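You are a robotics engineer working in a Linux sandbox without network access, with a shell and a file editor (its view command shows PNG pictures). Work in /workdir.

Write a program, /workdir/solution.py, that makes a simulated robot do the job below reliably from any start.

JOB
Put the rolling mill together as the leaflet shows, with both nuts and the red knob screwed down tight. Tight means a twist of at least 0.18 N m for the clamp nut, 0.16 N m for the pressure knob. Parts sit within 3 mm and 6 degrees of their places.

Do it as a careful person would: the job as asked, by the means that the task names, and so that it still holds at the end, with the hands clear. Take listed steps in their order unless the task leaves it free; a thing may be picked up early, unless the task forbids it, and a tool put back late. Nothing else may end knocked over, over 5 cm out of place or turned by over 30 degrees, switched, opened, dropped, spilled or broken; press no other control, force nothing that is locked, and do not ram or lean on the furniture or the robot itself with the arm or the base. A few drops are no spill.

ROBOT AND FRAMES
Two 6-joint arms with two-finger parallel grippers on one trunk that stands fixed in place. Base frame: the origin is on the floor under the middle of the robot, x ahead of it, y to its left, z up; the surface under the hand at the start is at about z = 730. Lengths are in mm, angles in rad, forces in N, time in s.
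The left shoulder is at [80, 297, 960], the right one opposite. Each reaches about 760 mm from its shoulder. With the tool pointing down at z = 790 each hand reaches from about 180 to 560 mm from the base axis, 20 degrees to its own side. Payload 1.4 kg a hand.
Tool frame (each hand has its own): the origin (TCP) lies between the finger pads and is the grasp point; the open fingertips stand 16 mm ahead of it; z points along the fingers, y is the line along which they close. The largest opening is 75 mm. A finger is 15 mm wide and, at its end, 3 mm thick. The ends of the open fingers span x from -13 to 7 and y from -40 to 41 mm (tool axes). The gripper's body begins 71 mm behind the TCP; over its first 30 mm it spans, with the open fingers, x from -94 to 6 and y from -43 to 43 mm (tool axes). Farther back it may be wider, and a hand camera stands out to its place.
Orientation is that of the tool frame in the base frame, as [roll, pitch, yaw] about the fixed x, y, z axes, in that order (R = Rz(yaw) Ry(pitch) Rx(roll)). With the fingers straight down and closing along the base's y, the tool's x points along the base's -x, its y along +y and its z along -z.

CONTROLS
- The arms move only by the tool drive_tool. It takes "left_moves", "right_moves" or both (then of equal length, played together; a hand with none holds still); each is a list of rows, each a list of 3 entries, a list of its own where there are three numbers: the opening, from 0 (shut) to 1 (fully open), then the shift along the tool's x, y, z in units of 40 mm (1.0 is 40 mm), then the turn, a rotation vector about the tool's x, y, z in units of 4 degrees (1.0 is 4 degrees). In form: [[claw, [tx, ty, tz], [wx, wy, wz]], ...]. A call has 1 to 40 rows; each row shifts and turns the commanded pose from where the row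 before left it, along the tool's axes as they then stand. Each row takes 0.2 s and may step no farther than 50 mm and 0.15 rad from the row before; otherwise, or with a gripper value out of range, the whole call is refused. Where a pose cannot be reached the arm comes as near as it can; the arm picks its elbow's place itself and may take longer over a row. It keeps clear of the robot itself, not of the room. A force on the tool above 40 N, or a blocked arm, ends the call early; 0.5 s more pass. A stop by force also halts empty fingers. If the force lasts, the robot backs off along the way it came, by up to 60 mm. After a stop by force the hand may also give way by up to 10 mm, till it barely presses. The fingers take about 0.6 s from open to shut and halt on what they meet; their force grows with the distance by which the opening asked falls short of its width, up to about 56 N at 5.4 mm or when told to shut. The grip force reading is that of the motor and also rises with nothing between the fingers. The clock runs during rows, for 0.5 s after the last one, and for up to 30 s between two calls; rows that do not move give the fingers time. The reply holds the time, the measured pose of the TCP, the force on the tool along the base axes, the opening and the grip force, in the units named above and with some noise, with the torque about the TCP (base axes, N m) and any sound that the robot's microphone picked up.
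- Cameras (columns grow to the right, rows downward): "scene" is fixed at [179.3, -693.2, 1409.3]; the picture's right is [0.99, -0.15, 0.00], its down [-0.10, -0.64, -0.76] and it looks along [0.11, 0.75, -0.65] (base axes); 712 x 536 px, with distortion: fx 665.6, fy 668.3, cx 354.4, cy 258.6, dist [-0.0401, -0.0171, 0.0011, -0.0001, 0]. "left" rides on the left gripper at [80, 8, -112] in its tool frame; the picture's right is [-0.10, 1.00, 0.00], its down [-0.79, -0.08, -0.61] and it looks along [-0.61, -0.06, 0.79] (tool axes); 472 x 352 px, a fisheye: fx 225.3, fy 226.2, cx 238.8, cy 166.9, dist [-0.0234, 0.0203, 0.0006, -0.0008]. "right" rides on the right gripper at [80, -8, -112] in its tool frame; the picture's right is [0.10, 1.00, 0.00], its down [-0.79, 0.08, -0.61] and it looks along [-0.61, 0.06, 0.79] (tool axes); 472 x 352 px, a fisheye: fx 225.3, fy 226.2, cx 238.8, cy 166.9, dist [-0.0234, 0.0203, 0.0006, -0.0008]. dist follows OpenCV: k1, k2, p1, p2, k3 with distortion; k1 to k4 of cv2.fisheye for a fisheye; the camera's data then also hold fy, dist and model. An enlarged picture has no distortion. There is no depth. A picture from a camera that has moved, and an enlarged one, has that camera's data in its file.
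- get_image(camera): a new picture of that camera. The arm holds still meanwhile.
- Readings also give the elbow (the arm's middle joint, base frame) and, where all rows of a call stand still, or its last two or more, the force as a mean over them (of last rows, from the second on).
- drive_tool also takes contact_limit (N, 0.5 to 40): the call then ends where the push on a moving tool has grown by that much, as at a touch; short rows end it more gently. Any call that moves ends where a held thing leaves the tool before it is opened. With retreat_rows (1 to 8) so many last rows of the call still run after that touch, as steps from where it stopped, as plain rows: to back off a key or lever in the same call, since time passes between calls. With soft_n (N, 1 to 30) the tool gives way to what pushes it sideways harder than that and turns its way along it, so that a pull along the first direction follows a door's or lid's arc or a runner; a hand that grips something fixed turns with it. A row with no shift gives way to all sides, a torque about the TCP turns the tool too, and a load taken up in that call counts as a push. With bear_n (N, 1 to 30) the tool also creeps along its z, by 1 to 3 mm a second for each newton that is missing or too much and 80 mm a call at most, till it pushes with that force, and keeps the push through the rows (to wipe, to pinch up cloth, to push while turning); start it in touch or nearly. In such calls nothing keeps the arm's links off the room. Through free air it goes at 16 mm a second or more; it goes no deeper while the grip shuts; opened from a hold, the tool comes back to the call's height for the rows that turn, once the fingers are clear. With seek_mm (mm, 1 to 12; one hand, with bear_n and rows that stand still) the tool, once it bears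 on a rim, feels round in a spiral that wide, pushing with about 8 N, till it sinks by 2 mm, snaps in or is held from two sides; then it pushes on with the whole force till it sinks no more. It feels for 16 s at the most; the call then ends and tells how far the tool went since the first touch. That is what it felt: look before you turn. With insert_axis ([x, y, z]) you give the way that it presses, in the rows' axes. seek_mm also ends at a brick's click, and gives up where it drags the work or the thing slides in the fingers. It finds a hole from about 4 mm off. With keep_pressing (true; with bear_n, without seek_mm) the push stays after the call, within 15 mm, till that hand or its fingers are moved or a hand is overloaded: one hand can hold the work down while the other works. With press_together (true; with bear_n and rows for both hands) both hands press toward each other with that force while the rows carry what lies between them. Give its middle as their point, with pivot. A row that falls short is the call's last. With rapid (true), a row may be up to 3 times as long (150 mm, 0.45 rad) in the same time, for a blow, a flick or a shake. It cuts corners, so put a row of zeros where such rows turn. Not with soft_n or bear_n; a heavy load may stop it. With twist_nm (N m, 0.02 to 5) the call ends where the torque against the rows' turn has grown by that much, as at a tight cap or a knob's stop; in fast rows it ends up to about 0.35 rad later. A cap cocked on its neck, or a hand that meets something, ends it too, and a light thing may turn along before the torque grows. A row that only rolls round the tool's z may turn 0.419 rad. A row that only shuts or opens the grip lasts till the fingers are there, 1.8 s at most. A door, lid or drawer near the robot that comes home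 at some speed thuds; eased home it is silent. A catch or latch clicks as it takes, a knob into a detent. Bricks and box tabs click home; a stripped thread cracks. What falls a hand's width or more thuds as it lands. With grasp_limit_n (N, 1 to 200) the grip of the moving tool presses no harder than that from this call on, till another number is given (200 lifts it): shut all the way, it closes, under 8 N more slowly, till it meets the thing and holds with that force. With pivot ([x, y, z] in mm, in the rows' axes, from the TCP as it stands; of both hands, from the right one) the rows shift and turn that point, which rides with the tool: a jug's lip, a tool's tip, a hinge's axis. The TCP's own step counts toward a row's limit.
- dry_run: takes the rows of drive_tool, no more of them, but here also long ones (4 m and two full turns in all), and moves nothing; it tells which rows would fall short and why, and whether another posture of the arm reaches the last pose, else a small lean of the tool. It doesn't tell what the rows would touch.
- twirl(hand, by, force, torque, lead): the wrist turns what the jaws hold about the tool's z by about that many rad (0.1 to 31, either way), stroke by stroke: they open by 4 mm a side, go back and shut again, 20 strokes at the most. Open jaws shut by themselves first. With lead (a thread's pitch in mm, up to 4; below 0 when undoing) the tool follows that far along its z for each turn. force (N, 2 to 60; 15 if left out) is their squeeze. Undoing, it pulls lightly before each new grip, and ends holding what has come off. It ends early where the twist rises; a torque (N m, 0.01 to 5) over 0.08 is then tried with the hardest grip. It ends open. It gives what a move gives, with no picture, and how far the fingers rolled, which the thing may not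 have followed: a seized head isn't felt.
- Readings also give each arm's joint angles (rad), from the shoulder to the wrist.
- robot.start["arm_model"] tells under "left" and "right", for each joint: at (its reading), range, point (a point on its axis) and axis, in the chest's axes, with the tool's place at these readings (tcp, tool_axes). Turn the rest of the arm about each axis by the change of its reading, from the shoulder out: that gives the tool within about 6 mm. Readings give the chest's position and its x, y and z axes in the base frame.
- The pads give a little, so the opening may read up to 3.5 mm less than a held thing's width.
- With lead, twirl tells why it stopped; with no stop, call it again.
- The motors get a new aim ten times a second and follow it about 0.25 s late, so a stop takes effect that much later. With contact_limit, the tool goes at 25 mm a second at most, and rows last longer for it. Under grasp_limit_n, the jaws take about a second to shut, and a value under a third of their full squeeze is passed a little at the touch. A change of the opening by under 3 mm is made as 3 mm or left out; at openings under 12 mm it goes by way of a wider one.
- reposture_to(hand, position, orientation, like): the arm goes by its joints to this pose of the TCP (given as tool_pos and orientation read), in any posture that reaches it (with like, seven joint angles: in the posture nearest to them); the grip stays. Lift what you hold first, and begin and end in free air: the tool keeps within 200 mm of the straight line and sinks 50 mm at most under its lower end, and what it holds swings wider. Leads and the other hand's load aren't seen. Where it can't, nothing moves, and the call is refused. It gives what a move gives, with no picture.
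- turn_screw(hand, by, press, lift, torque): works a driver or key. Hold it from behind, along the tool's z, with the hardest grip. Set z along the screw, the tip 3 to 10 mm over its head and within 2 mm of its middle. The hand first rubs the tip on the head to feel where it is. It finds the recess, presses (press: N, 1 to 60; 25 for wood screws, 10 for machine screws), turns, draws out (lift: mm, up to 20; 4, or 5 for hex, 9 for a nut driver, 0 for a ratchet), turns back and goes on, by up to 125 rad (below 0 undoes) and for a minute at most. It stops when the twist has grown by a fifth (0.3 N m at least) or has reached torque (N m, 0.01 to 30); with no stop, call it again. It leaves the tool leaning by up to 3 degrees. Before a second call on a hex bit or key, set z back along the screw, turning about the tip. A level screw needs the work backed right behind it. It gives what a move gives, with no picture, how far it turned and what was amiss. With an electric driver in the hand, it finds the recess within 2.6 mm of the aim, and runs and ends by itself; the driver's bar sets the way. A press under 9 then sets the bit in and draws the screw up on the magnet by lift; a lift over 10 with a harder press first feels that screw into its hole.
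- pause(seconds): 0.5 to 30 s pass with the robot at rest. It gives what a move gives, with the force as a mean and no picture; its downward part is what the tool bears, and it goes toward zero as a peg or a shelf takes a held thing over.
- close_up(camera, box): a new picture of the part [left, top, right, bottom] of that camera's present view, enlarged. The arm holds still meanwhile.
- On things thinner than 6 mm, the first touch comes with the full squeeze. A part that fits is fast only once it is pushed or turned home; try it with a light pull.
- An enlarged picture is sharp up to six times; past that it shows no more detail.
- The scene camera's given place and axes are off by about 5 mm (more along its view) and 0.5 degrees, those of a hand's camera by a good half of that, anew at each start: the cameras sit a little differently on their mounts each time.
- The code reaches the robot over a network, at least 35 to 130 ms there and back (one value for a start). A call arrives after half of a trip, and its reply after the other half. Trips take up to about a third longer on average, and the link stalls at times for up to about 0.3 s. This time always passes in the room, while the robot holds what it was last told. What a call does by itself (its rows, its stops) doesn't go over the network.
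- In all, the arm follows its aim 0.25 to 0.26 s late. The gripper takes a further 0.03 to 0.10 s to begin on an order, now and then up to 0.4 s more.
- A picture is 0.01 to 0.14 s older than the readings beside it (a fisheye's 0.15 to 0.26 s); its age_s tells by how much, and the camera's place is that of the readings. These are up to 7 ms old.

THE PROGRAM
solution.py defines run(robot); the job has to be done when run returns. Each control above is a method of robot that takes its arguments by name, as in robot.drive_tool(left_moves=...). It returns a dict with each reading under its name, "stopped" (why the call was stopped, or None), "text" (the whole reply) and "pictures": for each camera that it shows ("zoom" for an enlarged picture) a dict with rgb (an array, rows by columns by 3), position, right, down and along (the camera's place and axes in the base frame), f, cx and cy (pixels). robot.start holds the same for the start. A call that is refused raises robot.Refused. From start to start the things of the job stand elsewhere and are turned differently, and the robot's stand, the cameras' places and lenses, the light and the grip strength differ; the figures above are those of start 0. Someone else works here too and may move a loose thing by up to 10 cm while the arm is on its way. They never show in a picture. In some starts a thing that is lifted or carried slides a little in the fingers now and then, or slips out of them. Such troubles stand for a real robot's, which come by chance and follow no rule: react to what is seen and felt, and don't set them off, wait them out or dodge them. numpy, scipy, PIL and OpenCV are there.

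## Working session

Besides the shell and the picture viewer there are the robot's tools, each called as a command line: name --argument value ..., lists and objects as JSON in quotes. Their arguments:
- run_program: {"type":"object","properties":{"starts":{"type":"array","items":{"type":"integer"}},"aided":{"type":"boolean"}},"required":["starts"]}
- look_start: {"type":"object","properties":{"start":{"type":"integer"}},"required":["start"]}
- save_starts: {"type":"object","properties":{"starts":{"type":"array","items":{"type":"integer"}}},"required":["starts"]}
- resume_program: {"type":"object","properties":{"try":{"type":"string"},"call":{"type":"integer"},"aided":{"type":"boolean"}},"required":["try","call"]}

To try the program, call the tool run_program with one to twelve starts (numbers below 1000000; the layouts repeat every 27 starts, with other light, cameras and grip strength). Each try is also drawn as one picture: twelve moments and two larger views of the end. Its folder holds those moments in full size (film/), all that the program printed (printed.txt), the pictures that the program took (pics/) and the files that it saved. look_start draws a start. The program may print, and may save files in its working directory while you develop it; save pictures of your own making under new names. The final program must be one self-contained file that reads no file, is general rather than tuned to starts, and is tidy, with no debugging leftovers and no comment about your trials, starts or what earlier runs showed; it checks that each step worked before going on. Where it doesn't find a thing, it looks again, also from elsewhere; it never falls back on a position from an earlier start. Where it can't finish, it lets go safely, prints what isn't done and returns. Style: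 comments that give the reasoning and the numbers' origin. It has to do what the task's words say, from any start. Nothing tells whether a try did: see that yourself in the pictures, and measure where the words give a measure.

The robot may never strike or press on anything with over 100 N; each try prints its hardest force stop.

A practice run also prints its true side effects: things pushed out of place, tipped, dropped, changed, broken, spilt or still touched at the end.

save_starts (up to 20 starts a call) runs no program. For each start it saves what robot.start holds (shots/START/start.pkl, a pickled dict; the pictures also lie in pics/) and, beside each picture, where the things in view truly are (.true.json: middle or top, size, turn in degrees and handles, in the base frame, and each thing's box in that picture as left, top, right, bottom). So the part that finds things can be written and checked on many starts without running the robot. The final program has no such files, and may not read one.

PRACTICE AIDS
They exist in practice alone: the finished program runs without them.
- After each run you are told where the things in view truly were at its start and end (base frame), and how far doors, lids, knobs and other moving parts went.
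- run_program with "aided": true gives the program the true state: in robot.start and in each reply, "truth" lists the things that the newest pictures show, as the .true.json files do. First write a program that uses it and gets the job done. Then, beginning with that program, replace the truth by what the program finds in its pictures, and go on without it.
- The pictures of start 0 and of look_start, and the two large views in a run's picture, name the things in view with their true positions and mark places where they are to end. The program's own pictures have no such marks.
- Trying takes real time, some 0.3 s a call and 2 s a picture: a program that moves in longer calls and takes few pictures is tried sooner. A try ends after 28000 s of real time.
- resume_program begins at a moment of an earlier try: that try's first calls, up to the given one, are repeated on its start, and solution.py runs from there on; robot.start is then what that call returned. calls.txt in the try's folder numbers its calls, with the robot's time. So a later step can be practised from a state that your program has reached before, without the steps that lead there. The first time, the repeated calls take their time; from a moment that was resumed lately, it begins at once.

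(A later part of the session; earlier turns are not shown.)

```bash
cd /workdir && head -n 290 src/h_work.py
```

```text
# ----------------------------------------------------------------------------------------------
# The assembly: find a part, take it, line it up by sight, put it in, and see that it sits.
# ----------------------------------------------------------------------------------------------

STROKE_STEP = 8                                   # degrees a row: just under the 0.15 rad that a row may turn
TWIST_MARGIN = 0.12                               # N m beyond the job's figure, for what the arm's friction hides


def note(*words):
    pass


class Fitter(Shop):
    def __init__(self, robot):
        super().__init__(robot)
        self.failures = []                        # tool poses at which something went wrong in the present step
        self.busy = self.arms[0]
        # A picture that shows nothing of what is sought can leave a fit without data; that is one more setback.
        self.troubles = (Setback, robot.Refused, ArithmeticError, LookupError, ValueError, StopIteration, cv2.error)

    # -- choosing

    def find(self, seat):
        """A loose part for a seat, seen from close by."""
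        kind = seat.kind
        for slant in (None, 35, 10):
            if slant:
                self.survey(slant)
            for _ in range(30):
                known = [part for part in self.loose() if part.kind is kind]
                colour = 'grey' if kind.colour == 'dark' else kind.colour
                hunches = [place for other, place in self.hunches if other == colour]
                # A part that was only seen from afar may have been taken for another of its colour.
                alike = [part for part in self.loose() if not part.sure and part.kind.colour in (colour, kind.colour)]
                if any(part.sure for part in known):
                    return next(part for part in known if part.sure)
                if len(known) > 1:
                    self.check_on(min(known, key=lambda part: (self.route(part, seat, direct=True)[0], norm(part.T[:3, 3]))))
                elif known or alike and len(hunches) < 3:
                    self.check_on((known or alike)[0])
                elif hunches:
                    self.inspect(hunches[0], 60)
                else:
                    break
        raise Setback(f'no {kind.name} was found')

    def check_on(self, part):
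        """Looks where a part should be and, if nothing is there, as far round as it may have been moved."""
        spot, radius = apply(part.T, part.kind.shape.middle), part.kind.shape.radius
        if not self.inspect(spot, radius + 18, part)[1]:
            self.inspect(spot, radius + 110)

    def free_poses(self, part, rests, keep_off):
        """Ways to set a part down, each with the toll of its rest, at the places on the mat with the most room."""
        kind, spots = part.kind, np.array([(x, y, 0.0) for x in range(-130, 131, 10) for y in range(-320, 301, 10)])
        others = [apply(T, shape.skin) for shape, T in self.things([part]) if shape not in (TABLE, MAT, WALL)]
        taken = cKDTree(np.vstack([*others, *keep_off, MAT.point[MAT.point[:, 2] > 1]])[:, :2])
        room = np.minimum(taken.query(spots[:, :2])[0] - min(kind.shape.radius, 36),
                          1.5 * np.minimum(spots - MAT.low, MAT.high - spots)[:, :2].min(1) - 30)
        merit, found = np.where(room > 8, np.minimum(room, 50) - norm(spots, axis=1) / 20, -np.inf), []
        while len(found) < 7 and np.isfinite(merit.max()):
            found.append(spots[merit.argmax()])
            merit[norm(spots - found[-1], axis=1) < 80] = -np.inf
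        poses = [(shifted(pose(rot_z(yaw)) @ rest, spot), toll)
                 for spot in found for rest, toll in rests for yaw in range(0, kind.period(rest), 30)]
        return [(T, toll) for T, toll in poses if taken.query(apply(T, kind.shape.skin)[:, :2])[0].min() > 8]

    def route(self, part, seat, ignoring=(), keep_off=(), direct=False, via=None):
        """Cost and legs of the best way to get a part to a seat or, with none, just out of the way.

        direct allows no layover; via names the one stop that a held part is to be taken to."""
        kind, grips = part.kind, grips_of(part.kind)
        obstacles = [self.obstacles(arm, [part, *ignoring], alone=True) for arm in self.arms]
        holder = next((k for k, arm in enumerate(self.arms) if arm.held is part), None)
        own = grips if holder is None else [inv(part.grip)[None], np.array([part.width]), np.zeros(1)]

        def stop(T, grips, **role):
            return Stop(kind, T, self.arms, obstacles, grips, self.failures, **role)

        def ends(grips):
            first = stop(part.T, grips, way=part.way_out()) if holder is None else InHand(holder, grips)
            return first, [stop(seat.T, grips, seat=seat, goal=True)] if seat else []

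        if via:
            return best_route([InHand(holder, own), stop(via.T, own, seat=via.seat, goal=True)], own[2], 1)
        first, last = ends(own)
        cost, legs = best_route([first, *last], own[2], 1)
        if cost > 14 and not direct:
            rests, slides, poses = list(zip(kind.rests[:kind.steady], itertools.count(5))), (0,), []
            if holder is not None:
                # However it has come to hang in the hand, there has to be some way to get rid of it.
                rests.append((kind.resting((self.arms[holder].tool() @ part.grip)[:3, :3]), 20))
                poses = [(part.T, 25)] if apply(part.T, kind.shape.hull)[:, 2].min() < 10 else []
            if holder is not None or first.cramped():
                more = odd_grips(kind, part.T, self.arms, obstacles) if holder is None else own
                grips, slides = [np.concatenate(pair) for pair in zip(grips, more)] or grips, (0, 4, 8)
                first, last = ends(grips)
            # What is put aside stays well away from the mill, where hands will need the room.
            poses += self.free_poses(part, rests, keep_off if seat else [*keep_off, lathe([(60, 0), (130, 0)], at=(0, -20, 0))])
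            layovers = [stop(T, grips, slides=slides, toll=toll, goal=not seat) for T, toll in poses]
            cost, legs = best_route([first, *layovers, *last], grips[2], 4)
        return cost, legs

    def in_the_way(self, part, points, radii=0.0, margin=4.0):
        """The other loose parts that come within a margin of some balls, the nearest first."""
        gaps = {other: Obstacles([(other.kind.shape, other.T)]).clearance(points, radii)
                for other in self.loose() if other is not part}
        return sorted((other for other in gaps if gaps[other] < margin), key=gaps.get)

    def plan(self, part, seat, keep_off, depth=0):
        """The next leg on a part's way, as (part, take, leave): its own, or that of a part that must make room.

        There are no moves for a part that first needs a closer look."""
        if not part.sure and part.grip is None:
            return part, None, None
        skin = part.kind.shape.skin
        swept = [apply(seat.T, skin) + by for by in stations_on([np.zeros(3), *seat.way], 8)] if seat else []
        blockers = self.in_the_way(part, np.vstack(swept)) if seat else []
        if part.grip is None:
            blockers += self.in_the_way(part, apply(part.T, skin) + 12 * Z, margin=-1.5)
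        legs = [] if blockers else self.route(part, seat, keep_off=keep_off)[1]
        if legs:
            return part, *legs[0]
        if part.grip is not None and seat:
            return self.plan(part, None, keep_off + swept, depth)
        if not blockers:
            for move in sum(self.route(part, seat, self.loose(), keep_off)[1], []):
                if move and (move.stop.seat or move.stop.T is part.T):
                    centres, radii = swept_by(move)
                    blockers += self.in_the_way(part, centres, radii)
                    swept.append(centres[centres[:, 2] - radii < 125])
        for blocker in blockers if depth < 2 and part.grip is None else ():
            with contextlib.suppress(Setback):
                return self.plan(blocker, None, keep_off + swept, depth + 1)
        part.sure = False
        raise Setback(f'no way to take the {part.kind.name} was found')

    # -- handling

    def look_at(self, arm, part, T, margin):
        """A picture of a part at a pose, with all that may hide some of it."""
        shape = part.kind.shape
        view = arm.look(apply(T, shape.hull + np.sign(shape.hull - shape.middle) * margin))
        view.blockers += [(FRAME, HERE), (BENCH, arm.base)]
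        view.blockers += [(p.kind.shape, p.T) for p in self.parts if p is not part and p.grip is None]
        if part.kind.colour != 'green':
            # Edges of the frame run close beside the part's own, and would draw the fit to them.
            view.slopes = [slope * ~grown(view.greens(), -2)[..., None] for slope in view.slopes]
        return view

    def watch(self, arm, part, reach):
        """Fits a lying part anew from where the hand is, so that the arm's own errors drop out."""
        T, match, length = part.refit(self.look_at(arm, part, part.T, reach / 2), part.T, stiffness(reach / 2.5, 2.5), reach)
        if length < 25:
            return                                  # hidden from here: the last sight of it has to do
        if match < 0.4:
            raise Setback(f'the {part.kind.name} is not where it was')
        part.T = T

    def feel(self, arm):
        """Fits the held part in the hand.  The pads fix it along their closing line; it may have slid between them."""
        part = arm.held
        if arm.opening < part.width - 7:
            raise Setback(f'the {part.kind.name} is not in the hand')
        view, tool = self.look_at(arm, part, arm.tool() @ part.grip, 4), arm.tool()
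        expected = tool @ part.grip
        swivels = np.outer([-0.3, -0.12, 0.12, 0.3], Y)
        for turns, degrees in ((swivels, [3, 8, 3]), (itertools.product((-0.22, 0, 0.22), (-0.7, -0.35, 0, 0.35, 0.7), (-0.25, 0, 0.25)), [8, 20, 8])):
            tries = [turned(expected, rot(tool[:3, :3] @ turn), apply(tool, 8 * Z)) for turn in turns]
            T, match, length = part.refit(view, expected, stiffness([4, 1.5, 4], degrees, tool[:3, :3]), 7, tries)
            if length < 40 or coverage(view, part.kind.shape, T) < 0.3:
                return
            if match > 0.55:
                break
        if match < 0.35:
            raise Setback(f'the {part.kind.name} cannot be made out in the hand')
        part.grip = inv(tool) @ T

    def take_bearing(self, arm, near):
        """Corrects the arm's pose, for its present posture, by a sight of the frame."""
        points = FRAME.point[norm(FRAME.point - near, axis=1) < 110]
        view = arm.look(points[np.isin(np.arange(len(points)), np.argsort(-apply(inv(arm.camera()), points)[:, 2])[:-len(points) // 10])])
        view.blockers += [(p.kind.shape, p.T if p.grip is None else arm.tool() @ p.grip) for p in self.parts]
        view.blockers.append((BENCH, arm.base))
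        T, match, length = follow_up(view, FRAME, HERE, stiffness(3, 0.7), 6)
        if match < 0.4 and length > 250:            # the frame stands loose, and may have been shifted
            match, T = sight_frame(view, HERE, 25)
        note('bearing', view, [(FRAME, T)], match, length, offset(T, HERE))
        if match > 0.4 and length > 60:
            arm.base = inv(T) @ arm.base

    def close_in(self, arm, part, hold, by, within):
        """Corrects the open hand's place by sight until it is within these limits (tool axes) of a hold, or off it by some shift."""
        for attempt in range(3):
            self.watch(arm, part, 6)
            miss = abs(apply(inv(arm.tool()), (part.T @ hold)[:3, 3] + by))
            note('near', miss)
            if (miss < np.array(within) * (1 + attempt / 3)).all():
                return
            if attempt < 2:
                arm.settle(shifted(part.T @ hold, by), 5)
        if norm(miss) > 5 + norm(by) / 4:
            raise Setback(f'the hand did not get round the {part.kind.name}')

    def get_round(self, arm, part, hold, back, spare):
        """Brings the open fingers round a part, from a way back."""
        self.park(arm.partner)
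        self.travel(arm, arm.reach(shifted(part.T @ hold, back)))
        self.watch(arm, part, 10)
        arm.way_out = [shifted(part.T @ hold, back)]
        # Stop with the fingertips just short of the part and see that they will pass it.
        short = min(40, 24 - apply(inv(hold), part.kind.shape.skin)[:, 2].min()) * unit(back)
        for by, within in ((short, (4, spare / 4, 8)), (np.zeros(3), (1.6, 2.5, 1.6))):
            arm.glide(shifted(part.T @ hold, by), 5)
            self.close_in(arm, part, hold, by, within)

    def take(self, part, move):
        arm, kind = move.arm, part.kind
        hold = inv(part.T) @ move.tool
        arm.asked_opening = move.opening
        try:
            self.get_round(arm, part, hold, move.back, move.opening - move.width)
            arm.jaws(0, 5)
            note('width', arm.opening, move.width)
            if abs(arm.opening - move.width + 2) > 5:
                arm.jaws(move.opening)
                raise Setback(f'the fingers did not close squarely on the {kind.name}')
        except Setback:
            self.failures.append(move.tool)
            part.sure = False
            raise
        # Closing squares the part to the pads, and centres it between them.
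        grip = inv(arm.tool()) @ part.T
        span = next(direction for direction, width in kind.spans if width == move.width)
        lines = np.vstack([s * grip[:3, :3] @ kind.twins[:, :3, :3] @ span for s in BOTH])
        part.grip = turned(grip, swing(lines[lines[:, 1].argmax()], Y), 8 * Z)
        part.grip[1, 3] = 0
        arm.held, part.width, part.lodged = part, move.width, None
        arm.way_out = [shifted(arm.tool(), corner) for corner in move.stop.way]
        self.back_out(arm)
        self.feel(arm)

    def locate(self, arm, seat):
        """The held part's pose, by sight of it and, at a seat, of the frame."""
        self.feel(arm)
        if seat:
            self.take_bearing(arm, seat.T[:3, 3])
        return arm.tool() @ arm.held.grip

    def line_up(self, arm, goal, way, seat):
        """Brings the held part's leading end onto the line along which it goes on from a pose."""
        nose = pose(p=way * (arm.held.kind.shape.hull @ way).max())
        for attempt in range(4):
            arm.settle(goal @ inv(arm.held.grip))
            miss = offset(self.locate(arm, seat) @ nose, goal @ nose)
            note('lined up', miss, arm.sag * 1000)
            if not seat or norm(np.cross(miss[:3], way)) < 1.0 + 0.2 * attempt and norm(miss[3:]) < 0.025:
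                break

    def advance(self, arm, goal, way):
        """Moves the held part along a way to a pose; False where something stops it short.

        The arm is a spring of 0.2 to 0.5 N/mm, so aiming 12 mm on pushes with 6 N at the most."""
        end = goal @ inv(arm.held.grip)
        length = (end - arm.tool())[:3, 3] @ way
        for done in [*np.arange(17, length - 8, 35), length]:
            target = shifted(end, (done - length) * way)
            arm.follow(arm.line(target, 2.5 if done <= 25 else 4))
            for push in (4, 8, 12, None):
                behind = (target - arm.tool())[:3, 3] @ way
                note('advance', done, offset(arm.tool(), target))
                if behind < (2.5 if done == length else 4.5):
                    break
                if push is None:
                    return False
                if behind > 6 and done <= 25 and push < 12:
                    self.feel_round(arm, shifted(target, (4 - behind) * way), way, 2 + push / 2)
                    arm.glide(target, 2.5)
                else:
                    arm.shake(shifted(target, push * way), 3)
        return True

    @staticmethod
    def feel_round(arm, centre, way, radius):
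        """Rubs the part lightly over what it has met, in a widening spiral, so that it can drop in."""
        t = np.sqrt(np.linspace(0, 1, 36))
        spiral = t[:, None] * np.c_[radius * np.cos(5 * np.pi * t), radius * np.sin(5 * np.pi * t), 2 * t]
        arm.follow(arm.reach(np.array([shifted(centre, by) for by in spiral @ swing(Z, way).T])), 0)
```

```bash
cd /workdir && tail -n +291 src/h_work.py
```

```text
    def press_home(self, move, goal, way):
        """The part may have given way in the fingers, so only a sight tells whether it is home; False if far from it."""
        arm, seat = move.arm, move.stop.seat
        # What goes in from above sinks the last of the way by itself; what goes onto a shaft stays where it is left.
        within = 3 if move.slide or seat.twist else 1.5 if way[2] < -0.5 else 0.8
        for attempt in range(3):
            behind = (goal - self.locate(arm, seat))[:3, 3] @ way
            note('end', offset(arm.tool() @ arm.held.grip, goal))
            if behind < within or attempt == 2:
                return behind < 5
            arm.shake(shifted(arm.tool(), min(behind + within, 8) * way), 3)

    def leave(self, move):
        arm, stop, part = move.arm, move.stop, move.arm.held
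        place = move.tool @ part.grip
        corners = [corner for corner in stop.way[::-1] if not move.slide or corner[2] > move.slide + 5] + [move.slide * Z]
        entering = stop.seat.lean @ place if stop.seat else place
        poses = [shifted(entering, corner) for corner in corners[:-1]] + [shifted(place, corners[-1])]
        self.travel(arm, arm.reach(poses[0] @ inv(part.grip)))
        arm.way_out = [arm.tool()]
        if stop.seat:
            self.locate(arm, stop.seat)
        arm.glide(poses[1] @ inv(part.grip), 6)
        for hover, goal, way in zip(poses[1:], poses[2:], map(unit, np.diff(corners[1:], axis=0))):
            arm.way_out.insert(0, hover @ inv(part.grip))
            # If it will not go in where it seems to be lined up, the sight may be a little off: try round about.
            for aside in ((0, 0), (0, 0), (1, 1), (-1, -1), (1, -1), (-1, 1)):
                aside = swing(Z, way)[:, :2] @ aside
                self.line_up(arm, shifted(hover, aside), way, stop.seat)
                there = self.advance(arm, shifted(goal, aside), way)
                if not stop.seat or there and (goal is not poses[-1] or self.press_home(move, goal, way)):
                    break
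                note('jam', offset(arm.tool() @ part.grip, goal))
                arm.glide(hover @ inv(part.grip), 4)
            else:
                self.failures += [move.tool] * 2
                raise Setback(f'the {part.kind.name} does not go in')
        self.let_go(arm, move)
        part.T, part.seat, part.sure, self.busy = place, stop.seat, False, arm
        if stop.seat:
            stop.seat.part = part
        self.back_out(arm)

    def let_go(self, arm, move):
        part = arm.held
        part.T, part.grip, arm.held = arm.tool() @ part.grip, None, None
        if not move.slide:
            arm.jaws(0, 2)                          # with the springs slack, what is under it takes its weight
        arm.jaws(move.opening)
        arm.way_out = [shifted(arm.tool(), move.back)]

    # -- screwing

    def best_arc(self, part, opening):
        """The arm, and its holds in clockwise order, for a long stroke on a nut or the knob with the hand little tilted."""
        spins, best = np.array([pose(rot_z(-angle)) for angle in range(0, 720, STROKE_STEP)]), (0, None, None)
        for arm, tilt in itertools.product(self.arms, range(-45, 46, 15)):
            obstacles = self.obstacles(arm, [part], alone=True)
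            # The middle of the part's head lies 7 mm inside the fingertips.
            holds = spins @ pose(rot_y(tilt), part.kind.head * Z) @ pose(DOWN, 9 * Z)
            low, high = (arm.reach(shifted(part.seat.T, height * Z) @ holds) for height in (-TURNS * part.kind.pitch, 20))
            free = [min(joint_room(a), joint_room(b)) > 0.12 and obstacles.arm_clearance(arm, a, opening, cap=3) > 1.5
                    for a, b in zip(low[:len(spins) // 2], high)] * 2
            first = 0
            for k in range(len(free)):
                first = first if free[k] else k + 1
                if (merit := (k - first) * (1 - abs(tilt) / 90)) > best[0]:
                    best = (merit, arm, holds[first:k + 1])
        if best[0] < 2:
            raise Setback(f'no arm can turn the {part.kind.name}')
        note('arc', best[1].name, len(best[2]) * STROKE_STEP, math.degrees(math.acos(-best[2][0][2, 2])))
        return best[1:]

    def screw(self, part):
        """Turns a nut or the knob down, stroke by stroke, until it holds out against the twist asked for."""
        opening = part.kind.spans[0][1] + 14
        arm, arc = self.best_arc(part, opening)
        self.busy, arm.asked_opening, at, strokes = arm, opening, len(arc) // 2, 0
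        part.T = pose(p=part.T[:3, 3])
        self.get_round(arm, part, arc[at], 30 * unit(Z - arc[at][:3, 2]), 14)
        arm.way_out = []
        try:
            # Half as many turns again as the thread has are enough.
            while strokes * (len(arc) - 1) * STROKE_STEP < 1.5 * 360 * TURNS:
                part.T = pose(p=part.T[:3, 3])
                arm.follow(arm.reach(part.T @ arc[at::-1]), 2)
                self.close_in(arm, part, arc[0], np.zeros(3), (3, 4, 2.5))
                arm.jaws(0, 2, grasp_limit_n=part.kind.squeeze)
                # Closing has centred the hand on the part along the fingers' line.
                tool = arm.tool()
                axis = apply(tool, apply(inv(tool), part.T[:3, 3]) * [1, 0, 1])
                stroke = arm.reach(np.array([turned(tool, rot_z(-k * STROKE_STEP), axis) for k in range(1, len(arc))]))
                tight = arm.twist(stroke, part.seat.twist + TWIST_MARGIN)
                note('STROKE', strokes, part.T[:3, 3], tight, arm.opening, arm.reply[arm.name + '_ft_torque'], gap(tool, arm.tool())[1])
                arm.jaws(opening, 1)
                if tight:
                    return
                strokes, at = strokes + 1, len(arc) - 1
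            raise Setback(f'the {part.kind.name} turns without getting tight')
        finally:
            arm.jaws(opening, 2, grasp_limit_n=200)
            arm.way_out = [shifted(arm.tool(), 35 * unit(Z - arm.tool()[:3, 2]))]
            self.back_out(arm)

    # -- checking

    def measure(self, arm, part):
        """A part's pose in its seat, by sight of it and of the frame; None where it cannot be made out."""
        seat = part.seat
        self.take_bearing(arm, seat.T[:3, 3])
        view = self.look_at(arm, part, part.T, 12)
        T, match, length = part.refit(view, part.T, stiffness(5, 3), 12)
        # One picture gives the distance to 3 mm only, but the guides hold the part to its way in within about 1 mm.
        sight, across = unit(T[:3, 3] - view.T[:3, 3]), swing(Z, seat.way[0])[:, :2]
        nearer = (sight @ across) @ ((T - seat.T)[:3, 3] @ across) / (norm(sight @ across) ** 2 + 1 / 3 ** 2)
        T = part.kind.nearest(shifted(T, -nearer * sight), seat.T)
        note('measure', match, length, offset(T, seat.T), nearer)
        return T if match > 0.55 and length > 40 and abs(nearer) < 7 else None

    def verify(self, part, depth=0.0):
        """Sees that a part is in its seat, at least as deep as given; if need be from other sides as well."""
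        seat, sights, seen = part.seat, [], None
        for attempt, arm in enumerate([self.busy] * 3 + [self.busy.partner]):
            if attempt or norm(arm.tool()[:3, 3] - seat.T[:3, 3]) > 150:
                try:
                    self.park(arm.partner)
                    sights.append(self.go_see(arm, seat.T[:3, 3], (210, 260, 320), 45, sights, part))
                except Setback:
                    continue
            T = self.measure(arm, part)
            if T is not None:
                miss, seen = offset(T, seat.T), T
                # The job allows 3 mm and 6 degrees; the rest is for the error of the sight.
                if max(miss[:3] @ unit(seat.way[0]) + depth, norm(np.cross(miss[:3], unit(seat.way[0]))) - 1.2) < 2 \
                        and norm(miss[3:]) < math.radians(4.5):
                    part.T = shifted(seat.T, min(0, miss[2]) * Z) if seat.twist else seat.T
                    return
        if not depth:
            seat.part, part.seat = None, None
            if seen is not None:
                part.T, part.sure, part.lodged = seen, True, seat
        raise Setback(f'the {part.kind.name} does not sit in its place')

    # -- one step of the leaflet

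    def carry(self, part, seat):
        """Makes the next move on a part's way: it, or one that is in its way, is looked at or carried somewhere."""
        moved, take, leave = self.plan(part, seat, [])
        if not leave:
            self.check_on(moved)
            return
        note('route', moved.kind.name, [(take, leave)])
        if take:
            self.take(moved, take)
            legs = self.route(moved, None, via=leave.stop)[1]
            if not legs:
                return
            leave = legs[0][1]
        self.leave(leave)
        if not moved.seat:
            self.watch(leave.arm, moved, 8)
            moved.sure = True

    def held(self):
        return next((arm.held for arm in self.arms if arm.held), None)

    def hemmed_in(self, part, seats):
        """Whether a part will be hard to get at when its turn comes, with the mill built up that far."""
        before = seats[:max(k for k, seat in enumerate(seats) if seat.kind is part.kind)]
        obstacles = [self.obstacles(arm, self.loose(), True, [(s.kind.shape, s.T) for s in before]) for arm in self.arms]
        return Stop(part.kind, part.T, self.arms, obstacles, grips_of(part.kind), []).cramped()

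    def make_room(self, seats):
        """Moves aside what lies behind or beside the frame, while the hands can still get at it."""
        for _ in range(8):
            try:
                late = [part for part in self.loose() if norm(part.T[:3, 3]) < 230 and KIT.index(part.kind) > KIT.index(YOKE)]
                part = self.held() or next((part for part in late if self.hemmed_in(part, seats)), None)
                if part is None:
                    return
                self.carry(part, None)
            except self.troubles as setback:
                self.recover(setback)

    def install(self, seat):
        """Fills a seat, and tells whether that was seen to have worked."""
        setbacks, self.failures = 0, []
        for _ in range(30):
            try:
                if seat.part is None:
                    part = self.held() or self.find(seat)
                    self.carry(part, seat if part.kind is seat.kind else None)
                    continue
                self.verify(seat.part)
                if seat.twist:
                    self.screw(seat.part)
                    self.verify(seat.part, TURNS * seat.kind.pitch)
                return True
            except self.troubles as setback:
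                self.recover(setback)
                setbacks += 1
                if setbacks == 8:
                    break
        return False

    def recover(self, setback):
        """Finds out whether a hand has lost its part, and gets both hands out into the open."""
        print(setback)
        note('SETBACK', setback)
        for arm in self.arms:
            with contextlib.suppress(*self.troubles):
                part = arm.held
                if part:
                    arm.drive([arm.q + arm.lead(arm.q)] * 5)
                    if arm.opening < part.width - 7:
                        below = (arm.tool() @ part.grip)[:3, 3] * [1, 1, 0]
                        part.T, part.grip, part.sure, arm.held = shifted(part.kind.rests[0], below), None, False, None
                self.back_out(arm)

    def manages(self, action, *arguments):
        """Tries something up to three times, and tells whether it went through."""
        for _ in range(3):
            try:
                action(*arguments)
                return True
            except self.troubles as setback:
                self.recover(setback)
        return False

    def withdraw(self, arm):
        """Sets down what a hand still holds, and folds its arm away."""
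        if arm.held:
            self.leave(self.plan(arm.held, None, [])[2])
        self.park(arm)

    def clear_hands(self):
        for arm in self.arms:
            self.manages(self.withdraw, arm)


def run(robot):
    fitter, seats, done = Fitter(robot), leaflet_steps(), []
    if fitter.manages(fitter.get_bearings) and fitter.manages(fitter.survey):
        fitter.make_room(seats)
        done = list(itertools.takewhile(fitter.install, seats))
        # These only sit loosely on the outside, where the later steps may have shifted them.
        done = [seat for seat in done if seat.kind not in (GUARD, WHEEL, REST) or fitter.install(seat)]
    fitter.clear_hands()
    left = [seat.kind.name for seat in seats if seat not in done]
    print('Not done: ' + ', '.join(left) if left else 'The mill is together, and its nuts and knob are tight.')
```

```bash
cd /workdir && cat src/b_view.py
```

```text
# ----------------------------------------------------------------------------------------------
# Pictures, and fitting a shape's edges to them.
# ----------------------------------------------------------------------------------------------

def camera_pose(picture):
    return pose(nearest_rotation(np.array([picture['right'], picture['down'], picture['along']]).T), picture['position'])


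class View:
    """An enlarged (so undistorted) picture, where it was taken from, and what blocks its sight."""

    def __init__(self, picture, T=None):
        self.rgb = picture['rgb']
        self.T = camera_pose(picture) if T is None else T
        self.f, self.centre = picture['f'], np.array([picture['cx'], picture['cy']])
        self.size = np.array(self.rgb.shape[1::-1])
        self.blockers, self.maps = [], {}

    def move(self, by):
        self.T, self.blockers = by @ self.T, [(shape, by @ T) for shape, T in self.blockers]

    def slopes(self):
        """Gradients of the three colours, as shares of the brightness nearby so that dark parts count too."""
        smooth = cv2.GaussianBlur(self.rgb.astype(np.float32), (0, 0), 0.9)
        level = cv2.GaussianBlur(smooth, (0, 0), 4) + 30
        return [cv2.Sobel(smooth, cv2.CV_32F, *d, scale=0.125) / level for d in ((1, 0), (0, 1))]

    def crests(self):
        """Weight and direction of edges, thinned to one pixel so that a strong one does not count as several."""
        gx, gy = self.slopes
        xx, yy, xy = (cv2.blur((a * b).mean(2), (3, 3)) for a, b in ((gx, gx), (gy, gy), (gx, gy)))
        strength = np.sqrt(np.hypot(xx - yy, 2 * xy))
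        angle = np.arctan2(2 * xy, xx - yy) / 2
        u, v = np.meshgrid(*(np.arange(n, dtype=np.float32) for n in self.size))
        c, s = np.cos(angle), np.sin(angle)
        beside = np.maximum(*(cv2.remap(strength, u + k * c, v + k * s, cv2.INTER_LINEAR) for k in (-1, 1)))
        return edge_weight(strength) * (beside <= strength), angle

    def greens(self):
        """Where green paint shows: its green is 1.3 to 1.7 times its red, that of steel about 0.9 times."""
        red, green, _ = np.moveaxis(cv2.blur(self.rgb.astype(np.float32), (3, 3)) + 5, -1, 0)
        return green > 1.15 * red

    def project(self, points):
        x = (points - self.T[:3, 3]) @ self.T[:3, :3]
        return self.f * x[..., :2] / np.maximum(x[..., 2:], 1e-3) + self.centre

    def ray(self, pixel):
        d = (np.asarray(pixel, float) - self.centre) / self.f
        return np.concatenate([d, np.ones(d.shape[:-1] + (1,))], -1) @ self.T[:3, :3].T

    def on_level(self, pixel, z):
        d = self.ray(pixel)
        return self.T[:3, 3] + d * (z - self.T[2, 3]) / d[..., 2:]

    def scale(self, point):
        """Pixels per mm at a point."""
        return self.f / max((point - self.T[:3, 3]) @ self.T[:3, 2], 1.0)

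    def shows(self, points, border=3, blockers=None):
        pixel = self.project(points)
        ok = ((pixel > border) & (pixel < self.size - 1 - border)).all(1)
        for shape, T in self.blockers if blockers is None else blockers:
            back = inv(T)
            if ok.any():
                ok[ok] = ~shape.hides(apply(back, self.T[:3, 3]), apply(back, points[ok]))
        return ok

    def edges(self, shape, T, limit=400):
        """The shape's edge samples in sight: index, outline flag, pixel, unit normal, length in pixels."""
        index, outline = shape.seen_edges(apply(inv(T), self.T[:3, 3]), limit)
        points = apply(T, shape.point[index])
        pixel = self.project(points)
        way = self.project(points + 0.1 * shape.along[index] @ T[:3, :3].T) - pixel
        stretch = norm(way, axis=1) + 1e-9
        ok = self.shows(points) & (stretch > 0.02 * self.scale(T[:3, 3]))
        normal = np.c_[-way[:, 1], way[:, 0]] / stretch[:, None]
        return index[ok], outline[ok], pixel[ok], normal[ok], (10 * stretch * shape.length[index])[ok]

    def profile(self, pixel, normal, offsets):
        """Strength of edges that run square to each normal, at the given offsets along it."""
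        at = (pixel[:, None] + normal[:, None] * offsets[None, :, None]).astype(np.float32)
        gx, gy = (cv2.remap(g, at[..., 0], at[..., 1], cv2.INTER_LINEAR) for g in self.slopes)
        nx, ny = normal[:, 0, None, None], normal[:, 1, None, None]
        across, along = ((gx * nx + gy * ny) ** 2).mean(2), ((gy * nx - gx * ny) ** 2).mean(2)
        return np.sqrt(np.maximum(across - 3 * along, 0))

    def peaks(self, pixel, normal, reach, count=4):
        """Offsets and weights of the strongest edges within reach of each sample."""
        step = 0.7 if reach < 8 else 1.0
        offsets = np.arange(-math.ceil(reach / step) - 1, math.ceil(reach / step) + 2) * step
        g = self.profile(pixel, normal, offsets)
        left, mid, right = g[:, :-2], g[:, 1:-1], g[:, 2:]
        height = np.where((mid > left) & (mid >= right), mid, 0)
        place = offsets[1:-1] + step * np.clip(0.5 * (left - right) / np.minimum(left - 2 * mid + right, -1e-9), -1, 1)
        best = np.argsort(-height, axis=1)[:, :count]
        return np.take_along_axis(place, best, 1), edge_weight(np.take_along_axis(height, best, 1))


def edge_weight(slope):
    """0 for grain (slopes under about 0.005 a pixel), 1 for a clear edge."""
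    return slope ** 2 / (slope ** 2 + 0.012 ** 2)


def stiffness(mm, degrees, axes=np.eye(3)):
    """Inverse covariance of a pose (shift, then turn) that is known this well along these axes."""
    both = np.kron(np.eye(2), axes)
    return both @ np.diag(1 / np.r_[np.ones(3) * mm, np.ones(3) * np.radians(degrees)] ** 2) @ both.T


def offset(T, reference):
    return np.r_[T[:3, 3] - reference[:3, 3], rotvec(T[:3, :3] @ reference[:3, :3].T)]


def nudged(T, step):
    return pose(nearest_rotation(rot(step[3:]) @ T[:3, :3]), T[:3, 3] + step[:3])


def edge_terms(view, local, T, pixel, normal):
    """How far the samples lie along their normals from where they were, and that offset's Jacobian."""
    arm = local @ T[:3, :3].T
    x = (arm + T[:3, 3] - view.T[:3, 3]) @ view.T[:3, :3]
    flat = x[:, :2] / x[:, 2:]
    moved = ((view.f * flat + view.centre - pixel) * normal).sum(1)
    pull = (view.f / x[:, 2:] * np.c_[normal, -(normal * flat).sum(1)]) @ view.T[:3, :3].T
    return moved, np.c_[pull, np.cross(arm, pull)]


def fit(shape, T, views, prior, reaches=(2.0, 1.0, 0.5), expected=None, limit=400):
    """Pose at which the shape's edges lie on the pictures' edges, and its inverse covariance.

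    Each round looks for edges within a reach (mm) of the projected ones and solves with weights that
    fade with distance.  The prior ties the pose to the expected one where the pictures say little."""
    expected = T if expected is None else expected
    information = prior
    for reach in reaches:
        found = []
        for view in views:
            index, _, pixel, normal, length = view.edges(shape, T, limit)
            if len(index) > 4:
                pixels = max(2.5, reach * view.scale(T[:3, 3]))
                # Neighbouring samples share their errors, so about 12 pixels of edge count as one measure.
                found.append((view, shape.point[index], pixel, normal, np.minimum(length / 12, 1), pixels,
                              *view.peaks(pixel, normal, pixels)))
        for width in (0.7, 0.5, 0.35, 0.25):
            information, pull = prior.copy(), -prior @ offset(T, expected)
            for view, local, pixel, normal, share, pixels, place, weight in found:
                moved, J = edge_terms(view, local, T, pixel, normal)
                miss = place - moved[:, None]
                sigma = max(0.8, width * pixels)
                like = weight * np.exp(-0.5 * (miss / sigma) ** 2)
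                pick = like.argmax(1)[:, None]
                w = share * np.take_along_axis(like, pick, 1)[:, 0] / sigma ** 2
                information = information + (J.T * w) @ J
                pull += (J.T * w) @ np.take_along_axis(miss, pick, 1)[:, 0]
            T = nudged(T, np.linalg.solve(information, pull))
    return T, information


def edge_match(shape, T, view, slack=0.25, once=False):
    """Share of the shape's edge length in sight that has an edge within slack (mm), and that length in mm.

    With once, edges of the shape that fall on the same edge of the picture count as one."""
    index, outline, pixel, normal, length = view.edges(shape, T)
    if len(index) < 5:
        return 0.0, 0.0
    scale = view.scale(T[:3, 3])
    sigma = max(0.9, slack * scale)
    place, weight = view.peaks(pixel, normal, 2 * sigma)
    like = weight * np.exp(-0.5 * (place / sigma) ** 2)
    if once:
        pixel = pixel + normal * np.take_along_axis(place, like.argmax(1)[:, None], 1)
        across, along = (way @ pixel.T - (way * pixel).sum(1)[:, None] for way in (normal, normal[:, ::-1] * [1, -1]))
        same = (abs(across) < sigma) & (abs(normal @ normal.T) > 0.98)
        length = length / np.maximum((same * np.maximum(1 - abs(along) / length, 0)).sum(1), 1)
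    return np.average(like.max(1), weights=length * np.where(outline, 1, 0.6)), length.sum() / scale


def slide_into_place(shape, T, view, reach, rolls=(0,), count=1):
    """The best poses that differ from T by a turn of the camera: up to reach mm across the picture."""
    scale = view.scale(T[:3, 3])
    cell = max(2, round(reach * scale / 25))
    n = math.ceil(reach * scale / cell)
    maps = direction_maps(view, cell)
    eye, results = view.T[:3, 3], []
    for roll in rolls:
        rolled = turned(T, rot(unit(T[:3, 3] - eye) * math.radians(roll)), eye)
        _, outline, pixel, normal, length = view.edges(shape, rolled, 250)
        if len(pixel) > 4:
            score = sweep(maps, pixel / cell, normal, length * np.where(outline, 1, 0.6), n)
            tops = np.argwhere(score == cv2.dilate(score, np.ones((3, 3))))
            results += [(score[i, j], rolled, np.array([j - n, i - n]) * cell) for i, j in tops]
    results.sort(key=lambda r: -r[0])
    middle = view.project(T[:3, 3])
    return [turned(R, swing(view.ray(middle), view.ray(middle + d)), eye) for _, R, d in results[:count]]


DIRECTIONS = 12


def direction_maps(view, cell):
    """For each of 12 edge directions, how surely such an edge is near; one value per cell of pixels."""
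    if cell in view.maps:
        return view.maps[cell]
    weight, angle = view.crests
    shrink = np.array([[1 / cell, 0, 0], [0, 1 / cell, 0]])
    size = tuple(int(n / cell) + 1 for n in view.size)
    spread = np.ones((2 * round(cell / 2) + 1,) * 2)
    maps = []
    for k in range(DIRECTIONS):
        fits = weight * np.square(np.square(np.maximum(np.cos(2 * (angle - k * math.pi / DIRECTIONS)), 0)))
        small = cv2.warpAffine(cv2.dilate(fits.astype(np.float32), spread), shrink, size)
        maps.append(np.maximum(small, 0.6 * cv2.dilate(small, np.ones((3, 3)))))
    return view.maps.setdefault(cell, np.array(maps))


def sweep(maps, cells, normal, weight, n):
    """Mean of the direction maps under a set of edge samples, for all shifts of up to n cells."""
    k = np.round(np.arctan2(normal[:, 1], normal[:, 0]) * DIRECTIONS / np.pi).astype(int) % DIRECTIONS
    u, v = np.round(cells).astype(int).T
    padded = np.pad(maps, ((0, 0), (n + 1, n + 1), (n + 1, n + 1)))
    windows = np.lib.stride_tricks.sliding_window_view(padded, (2 * n + 1, 2 * n + 1), (1, 2))
    return np.tensordot((weight / weight.sum()).astype(np.float32), windows[k, v + 1, u + 1], 1)
```

```bash
cd /workdir && cat src/f_find.py
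```

```text
# ----------------------------------------------------------------------------------------------
# Finding parts: edges that nothing known accounts for mark the places worth trying, every way of
# lying is tried there, and the poses that account for the most edge length win.
# ----------------------------------------------------------------------------------------------

FRAME = frame_shape()
HERE = np.eye(4)
FIXTURES = Shape(MAT.pieces + FRAME.pieces, MAT.lines + FRAME.lines, step=4)
# The share of a wrongly placed outline that finds some edge all the same.
CHANCE = 0.35
# A guess gains 1 for each mm of edge that it explains, and this for each square mm of its colour.
AREA_WORTH = 0.1
Guess = collections.namedtuple('Guess', 'kind T match gain')


def ground_level(point):
    return 0.0 if (point[:2] > MAT.low[:2]).all() and (point[:2] < MAT.high[:2]).all() else TABLE_Z


def grounded(shape, T):
    """A pose that was seen to float or sink by a few mm, put on the mat or the table."""
    lowest = apply(T, shape.hull)[:, 2].min()
    return shifted(T, ((0 if lowest > TABLE_Z / 2 else TABLE_Z) - lowest) * Z) if lowest < 4 else T


def register(view):
    """Corrects a view's pose, good to about 3 mm as it comes, by the mat and the frame where it shows them."""
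    if edge_match(FIXTURES, HERE, view)[1] > 300:
        T = slide_into_place(FIXTURES, HERE, view, 7, rolls=(-1, 0, 1))[0]
        T = fit(FIXTURES, T, [view], stiffness(3, 0.5), (3, 1.5), expected=HERE, limit=800)[0]
        if edge_match(FIXTURES, T, view)[0] > 0.4:
            view.move(inv(T))


def silhouette(view, pieces, T=HERE, grow=0):
    mask = np.zeros(view.size[::-1], np.uint8)
    for piece in pieces:
        points = apply(T, piece)
        points = points[(points - view.T[:3, 3]) @ view.T[:3, 2] > 5]
        if len(points):
            cv2.fillConvexPoly(mask, cv2.convexHull((8 * view.project(points)).round().astype(np.int32)), 1, shift=3)
    return grown(mask, grow)


def grown(mask, pixels):
    disc = cv2.getStructuringElement(cv2.MORPH_ELLIPSE, (2 * round(abs(pixels)) + 1,) * 2)
    return (cv2.dilate if pixels > 0 else cv2.erode)(mask.astype(np.uint8), disc) > 0


def weigh_pixels(view, known):
    """Maps, one for each colour of part, from 1 (such a part is here) to -1 (none is), 0 where it cannot be told.

    Bare ground is a wide smooth stretch with the tint of the table or the mat.  Tints are logs of
    red over green and green over blue; the limits come from pictures of the parts and the ground."""
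    x, y, _ = np.moveaxis(view.on_level(np.stack(np.meshgrid(*map(np.arange, view.size)), -1), TABLE_Z), -1, 0)
    scale = view.scale(view.on_level(view.size / 2, 0))
    usable = (x > TABLE.low[0] + 8) & (x < 400) & (y > TABLE.low[1] + 8) & (y < TABLE.high[1] - 40)
    for shape, T in view.blockers + known:
        usable &= ~silhouette(view, shape.pieces, T, 2 + scale)
    red, green, blue = np.moveaxis(np.log(cv2.GaussianBlur(view.rgb.astype(np.float32), (0, 0), 1.2) + 8), -1, 0)
    on_mat, frame = silhouette(view, MAT.pieces[:1]), silhouette(view, FRAME.pieces, grow=2 * scale)
    tones = np.array([red - green, green - blue, green])
    as_table = tones - on_mat * np.float32([0.16, 0.05, -0.6])[:, None, None]
    plain = usable & ~frame & (abs(as_table[0] - 0.1) < 0.15) & (abs(as_table[1] - 0.17) < 0.15)
    usual = np.median(as_table[:, plain], 1) if plain.sum() > 2000 else np.array([0.1, 0.17, 5.1])
    warm, yellow, bright = tones - usual[:, None, None]
    tinted = dict(red=warm > 0.5, yellow=(yellow > 0.28) & (warm <= 0.5), green=(warm < -0.17) & (yellow > warm + 0.08))
    cloth = grown((yellow < -0.3) & (warm < -0.1), 1.5 * scale)
    unlike = as_table - usual[:, None, None]
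    odd = (np.hypot(unlike[0], 0.7 * unlike[1]) > 0.11) & (on_mat | (red < math.log(250)))
    smooth = (np.sqrt(cv2.blur(sum(g * g for g in view.slopes).mean(2), (3, 3))) < 0.016) & ~odd
    _, labels, stats, _ = cv2.connectedComponentsWithStats(smooth.astype(np.uint8), connectivity=4)
    ground = grown(smooth & (stats[labels, cv2.CC_STAT_AREA] > (42 * scale) ** 2), 2) & ~odd
    ground |= cloth | frame & tinted['green']
    # Shadows, steel that mirrors the ground, and whatever is seen at the nests or the mat's rim are doubtful.
    rim = grown(on_mat, 3 * scale) & ~grown(on_mat, -3 * scale)
    nests = silhouette(view, MAT.pieces[1:] + [MAT.lines[0][0]], grow=2 * scale)
    tinted['yellow'] &= ~nests | (yellow > 0.45)
    grey = np.where(nests | rim | frame, 0.1, np.where(odd & (unlike[0] < 0), 1, 0.4))
    # Brass shines white in places, and most of the knob is steel.
    shares = dict(grey=1, dark=np.where(bright < -0.68, 1.4, 0.6), red=1, yellow=0.3, green=0)
    view.evidence = dict(usable=usable, head=tinted['red'] & usable)
    for colour, share in shares.items():
        chance = grey * share
        for other, mask in tinted.items():
            chance = np.where(mask, 1 if other == colour else -0.3 if other == 'yellow' else -1, chance)
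        view.evidence[colour] = np.where(ground, -1, chance) * usable
    view.evidence = {name: image.astype(np.float32) for name, image in view.evidence.items()}


def look_up(view, image, points):
    pixel = view.project(points).astype(np.float32)
    return cv2.remap(image, pixel, None, cv2.INTER_NEAREST)


def likely_places(views, colour):
    """Places on the table, at least 15 mm apart, where the views show something of a colour."""
    grid = np.stack(np.meshgrid(np.arange(-200, 400, 4.0), np.arange(-540, 560, 4.0), [10], indexing='ij'), -1)[:, :, 0]
    total = count = 0
    for view in views:
        shown = view.evidence['head' if colour == 'red' else colour]
        blurred = cv2.GaussianBlur(np.maximum(shown, 0), (0, 0), 5 * view.scale(view.on_level(view.size / 2, 0)))
        total, count = total + look_up(view, blurred, grid), count + look_up(view, view.evidence['usable'], grid)
    density, places = total / np.maximum(count, 1), []
    while density.max() > (0.24 if colour == 'grey' else 0.35):
        places.append(grid[np.unravel_index(density.argmax(), density.shape)])
        density[norm(grid - places[-1], axis=2) < 15] = 0
    return places


def best_lies(kind, place, view, reach, lies=None, count=3):
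    """Tries every way of lying within reach (mm) of a place: the best poses, each with its gain."""
    eye, scale = view.T[:3, 3], view.scale(place)
    cell = max(2, round(1.6 * scale))
    n = math.ceil(reach * scale / cell)
    pad = n + math.ceil(2 * kind.shape.radius * scale / cell) + 2
    corner = np.round(view.project(place) / cell).astype(int) - pad
    areas = view.evidence[kind.colour][::cell, ::cell]
    whole = np.concatenate([direction_maps(view, cell)[:, :len(areas), :areas.shape[1]] - CHANCE - 0.1, areas[None]])
    maps = np.zeros((len(whole), 2 * pad + 1, 2 * pad + 1), np.float32)
    (u0, v0), (u1, v1) = np.maximum(corner, 0), np.minimum(corner + 2 * pad + 1, areas.shape[::-1])
    maps[:, v0 - corner[1]:v1 - corner[1], u0 - corner[0]:u1 - corner[0]] = whole[:, v0:v1, u0:u1]
    windows = np.lib.stride_tricks.sliding_window_view(maps, (2 * n + 1, 2 * n + 1), (1, 2))
    results = []
    for lie in kind.lies if lies is None else lies:
        T = shifted(lie, [*(place - lie[:3, :3] @ kind.shape.middle)[:2], ground_level(place)])
        points, length, area = kind.shape.sketch(unit(eye - T[:3, 3]) @ T[:3, :3])
        pixel, ahead, inner = np.split(view.project(apply(T, points)), 3)
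        way = ahead - pixel
        k = np.round(np.arctan2(way[:, 0], -way[:, 1]) * DIRECTIONS / np.pi).astype(int) % DIRECTIONS
        u, v = np.clip(np.round(np.array([pixel, inner]) / cell).astype(int) - corner - n, 0, 2 * (pad - n)).T
        gain = length * windows[k, v[:, 0], u[:, 0]].mean(0) + area * AREA_WORTH * windows[-1, v[:, 1], u[:, 1]].mean(0)
        i, j = np.unravel_index(gain.argmax(), gain.shape)
        results.append((gain[i, j], T, (np.array([j, i]) - n) * cell))
    best = []
    for gain, T, step in sorted(results, key=lambda r: -r[0])[:count]:
        centre = apply(T, kind.shape.middle)
        best.append((gain, shifted(T, view.on_level(view.project(centre) + step, centre[2]) - centre)))
    return best


def coverage(view, shape, T):
    """Share of a shape that a view shows."""
    return view.shows(apply(T, shape.skin[::len(shape.skin) // 30])).mean()


def judge(kind, T, views):
    """How well a pose explains views that may each be a few mm off."""
    rows = []
    for view in views:
        own = (slide_into_place(kind.shape, T, view, 4) or [T])[0]
        own = fit(kind.shape, own, [view], stiffness(2, 1), (1.5, 1), limit=120)[0]
        match, length = edge_match(kind.shape, own, view, 0.6)
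        area = view.evidence[kind.colour][silhouette(view, kind.shape.pieces, own)].sum() / view.scale(T[:3, 3]) ** 2
        rows.append((match, length + 1e-6, (match - CHANCE) * length + area * AREA_WORTH, coverage(view, kind.shape, own)))
    match, length, gain, shown = np.array(rows).T
    return Guess(kind, T, np.average(match, weights=length), gain.sum() / np.maximum(shown, 0.5).sum())


def search(views, kinds, known, wanted=lambda place: True):
    """Poses of loose parts of these kinds (each listed as often as it may occur) among known things."""
    for view in views:
        weigh_pixels(view, known)
    places = {colour: list(filter(wanted, likely_places(views, colour))) for colour in {kind.colour for kind in kinds}}
    guesses = []
    for kind in dict.fromkeys(kinds):
        reach, tried, rough, taken = 10 + 0.4 * kind.shape.radius, [], [], []
        for place in places[kind.colour]:
            if all(norm(place - other) > 0.8 * reach for other in tried):
                tried.append(place)
                ring = lathe([(kind.shape.radius, 10)], at=place, sides=12)
                ranked = sorted(views, key=lambda v: norm(v.project(place) - v.size / 2) / 2000 - v.shows(ring).mean())
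                for view in ranked[:2]:
                    if view.shows(place[None])[0]:
                        rough += [(*found, view) for found in best_lies(kind, place, view, reach)]
        for gain, T, source in sorted(rough, key=lambda r: -r[0]):
            if len(taken) == min(8, 2 * len(views)) + 6 * kinds.count(kind) or gain < -20:
                break
            if all(max(np.divide(kind.gap(T, other), (6, 25))) > 1 for other in taken):
                taken.append(T)
                shares = np.array([coverage(view, kind.shape, T) for view in views])
                good = [views[k] for k in np.argsort(-shares)[:3] if shares[k] >= 0.6 * shares.max()]
                T = fit(kind.shape, T, [source], stiffness([8, 8, 3], 12), (3, 2, 1.2), limit=120)[0]
                both = fit(kind.shape, T, good, stiffness(8, 15), (4, 3, 2), limit=120)[0]
                guesses.append(max((judge(kind, U, good) for U in (T, both)), key=lambda guess: guess.gain))
    return winners([guess for guess in guesses if guess.match > 0.4 and guess.gain > 25], kinds)


def winners(guesses, kinds):
    """The best guesses that neither overlap nor outnumber the parts that there are."""
    found = []
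    for guess in sorted(guesses, key=lambda guess: -guess.gain):
        spare = kinds.count(guess.kind) > sum(other.kind is guess.kind for other in found)
        if spare and all(overlap(guess, other) < 0.45 for other in found):
            found.append(guess)
    return found


def merge(kind, T, views):
    """Fits each view by itself and averages them, allowing 1.2 mm and 0.4 degrees for the view's own pose."""
    for reaches in ((3, 2, 1), (1.5, 0.7)):
        total, pull = 0, 0
        for view in views:
            own = (slide_into_place(kind.shape, T, view, 5) or [T])[0]
            own, information = fit(kind.shape, own, [view], stiffness(6, 10), reaches, limit=250)
            information = np.linalg.inv(np.linalg.inv(information) + np.linalg.inv(stiffness(1.2, 0.4)))
            total, pull = total + information, pull + information @ offset(own, T)
        T = nudged(T, np.linalg.solve(total, pull))
    return T


def refine(guess, views):
    """A part may lean on the mat's rim or on a nest: tries leaning poses near a guess, and keeps the best."""
    kind, centre = guess.kind, apply(guess.T, guess.kind.shape.middle)
    leans = [rot_z(way) @ rot_x(lean) @ rot_z(turn - way) @ guess.T[:3, :3]
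             for lean in (12, 25) for way in range(0, 360, 45) for turn in (-8, 0, 8)]
    tries = [T for view in views for _, T in best_lies(kind, centre, view, 9, [kind.resting(R) for R in leans], 2)]
    return max((judge(kind, merge(kind, T, views), views) for T in [guess.T] + tries), key=lambda guess: guess.gain)


def overlap(a, b):
    """How much of the smaller of two parts the other covers from above.  Unlike colours are not mixed up."""
    if {a.kind.colour, b.kind.colour} == {'yellow', 'green'}:
        return 0.0
    outlines = [cv2.convexHull(apply(p.T, p.kind.shape.hull)[:, :2].astype(np.float32)) for p in (a, b)]
    return cv2.intersectConvexConvex(*outlines)[0] / min(map(cv2.contourArea, outlines))


def follow_up(view, shape, T, prior, reach, tries=()):
    """Fits a shape that is within reach (mm) of where it is expected: its pose, match and edge length in sight."""
    starts = [T, *tries] + [U for start in (T, *tries) for U in slide_into_place(shape, start, view, reach, count=2)]
    fits = [fit(shape, U, [view], prior, (2.5, 1.5, 0.8), expected=T, limit=150)[0] for U in starts]
    fits = [U for k, U in enumerate(fits) if all(max(gap(U, other)) > 0.3 for other in fits[:k])]
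    match, length = np.array([edge_match(shape, U, view, 0.4, once=True) for U in fits]).T
    gain = (match - CHANCE) * length / (length.max() + 1) - [0.004 * offset(U, T) @ prior @ offset(U, T) for U in fits]
    best = fits[gain.argmax()]
    best = fit(shape, best, [view], prior, (0.8, 0.5), expected=T, limit=600)[0]
    return best, *edge_match(shape, best, view, 0.4)


def find_leaflet(views):
    """The card stands behind the mat: bare table just outside its foot and sides, none just inside."""
    up = np.array([0.5, 0, 0.866])
    inside = np.array([6 * up + y * Y for y in np.linspace(-200, 200, 30)]
                      + [h * up + s * 205 * Y for h in range(10, 80, 10) for s in BOTH])
    outside = np.where(abs(inside[:, 1:2]) > 202, inside * [0, 1.07, 0] - 5 * X, inside * Y - 7 * X)
    feet = np.array([(x, y, TABLE_Z) for x in range(170, 350, 4) for y in range(-120, 120, 4)])
    for view in views:
        weigh_pixels(view, [])
    best = (-np.inf, None)
    for yaw in range(-24, 25, 2):
        score = 0
        for view in views:
            bare = np.where(view.evidence['green'] == -1, 1, -view.evidence['usable']).astype(np.float32)
            for sign, points in ((-1, inside), (1, outside)):
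                score = score + sign * look_up(view, bare, feet[:, None] + points @ rot_z(yaw).T).sum(1)
        best = max(best, (score.max(), pose(rot_z(yaw), feet[score.argmax()])), key=lambda b: b[0])
    return fit(LEAFLET, best[1], views, stiffness([4, 4, 0.1], [0.01, 0.01, 1]), (4, 2))[0]
```

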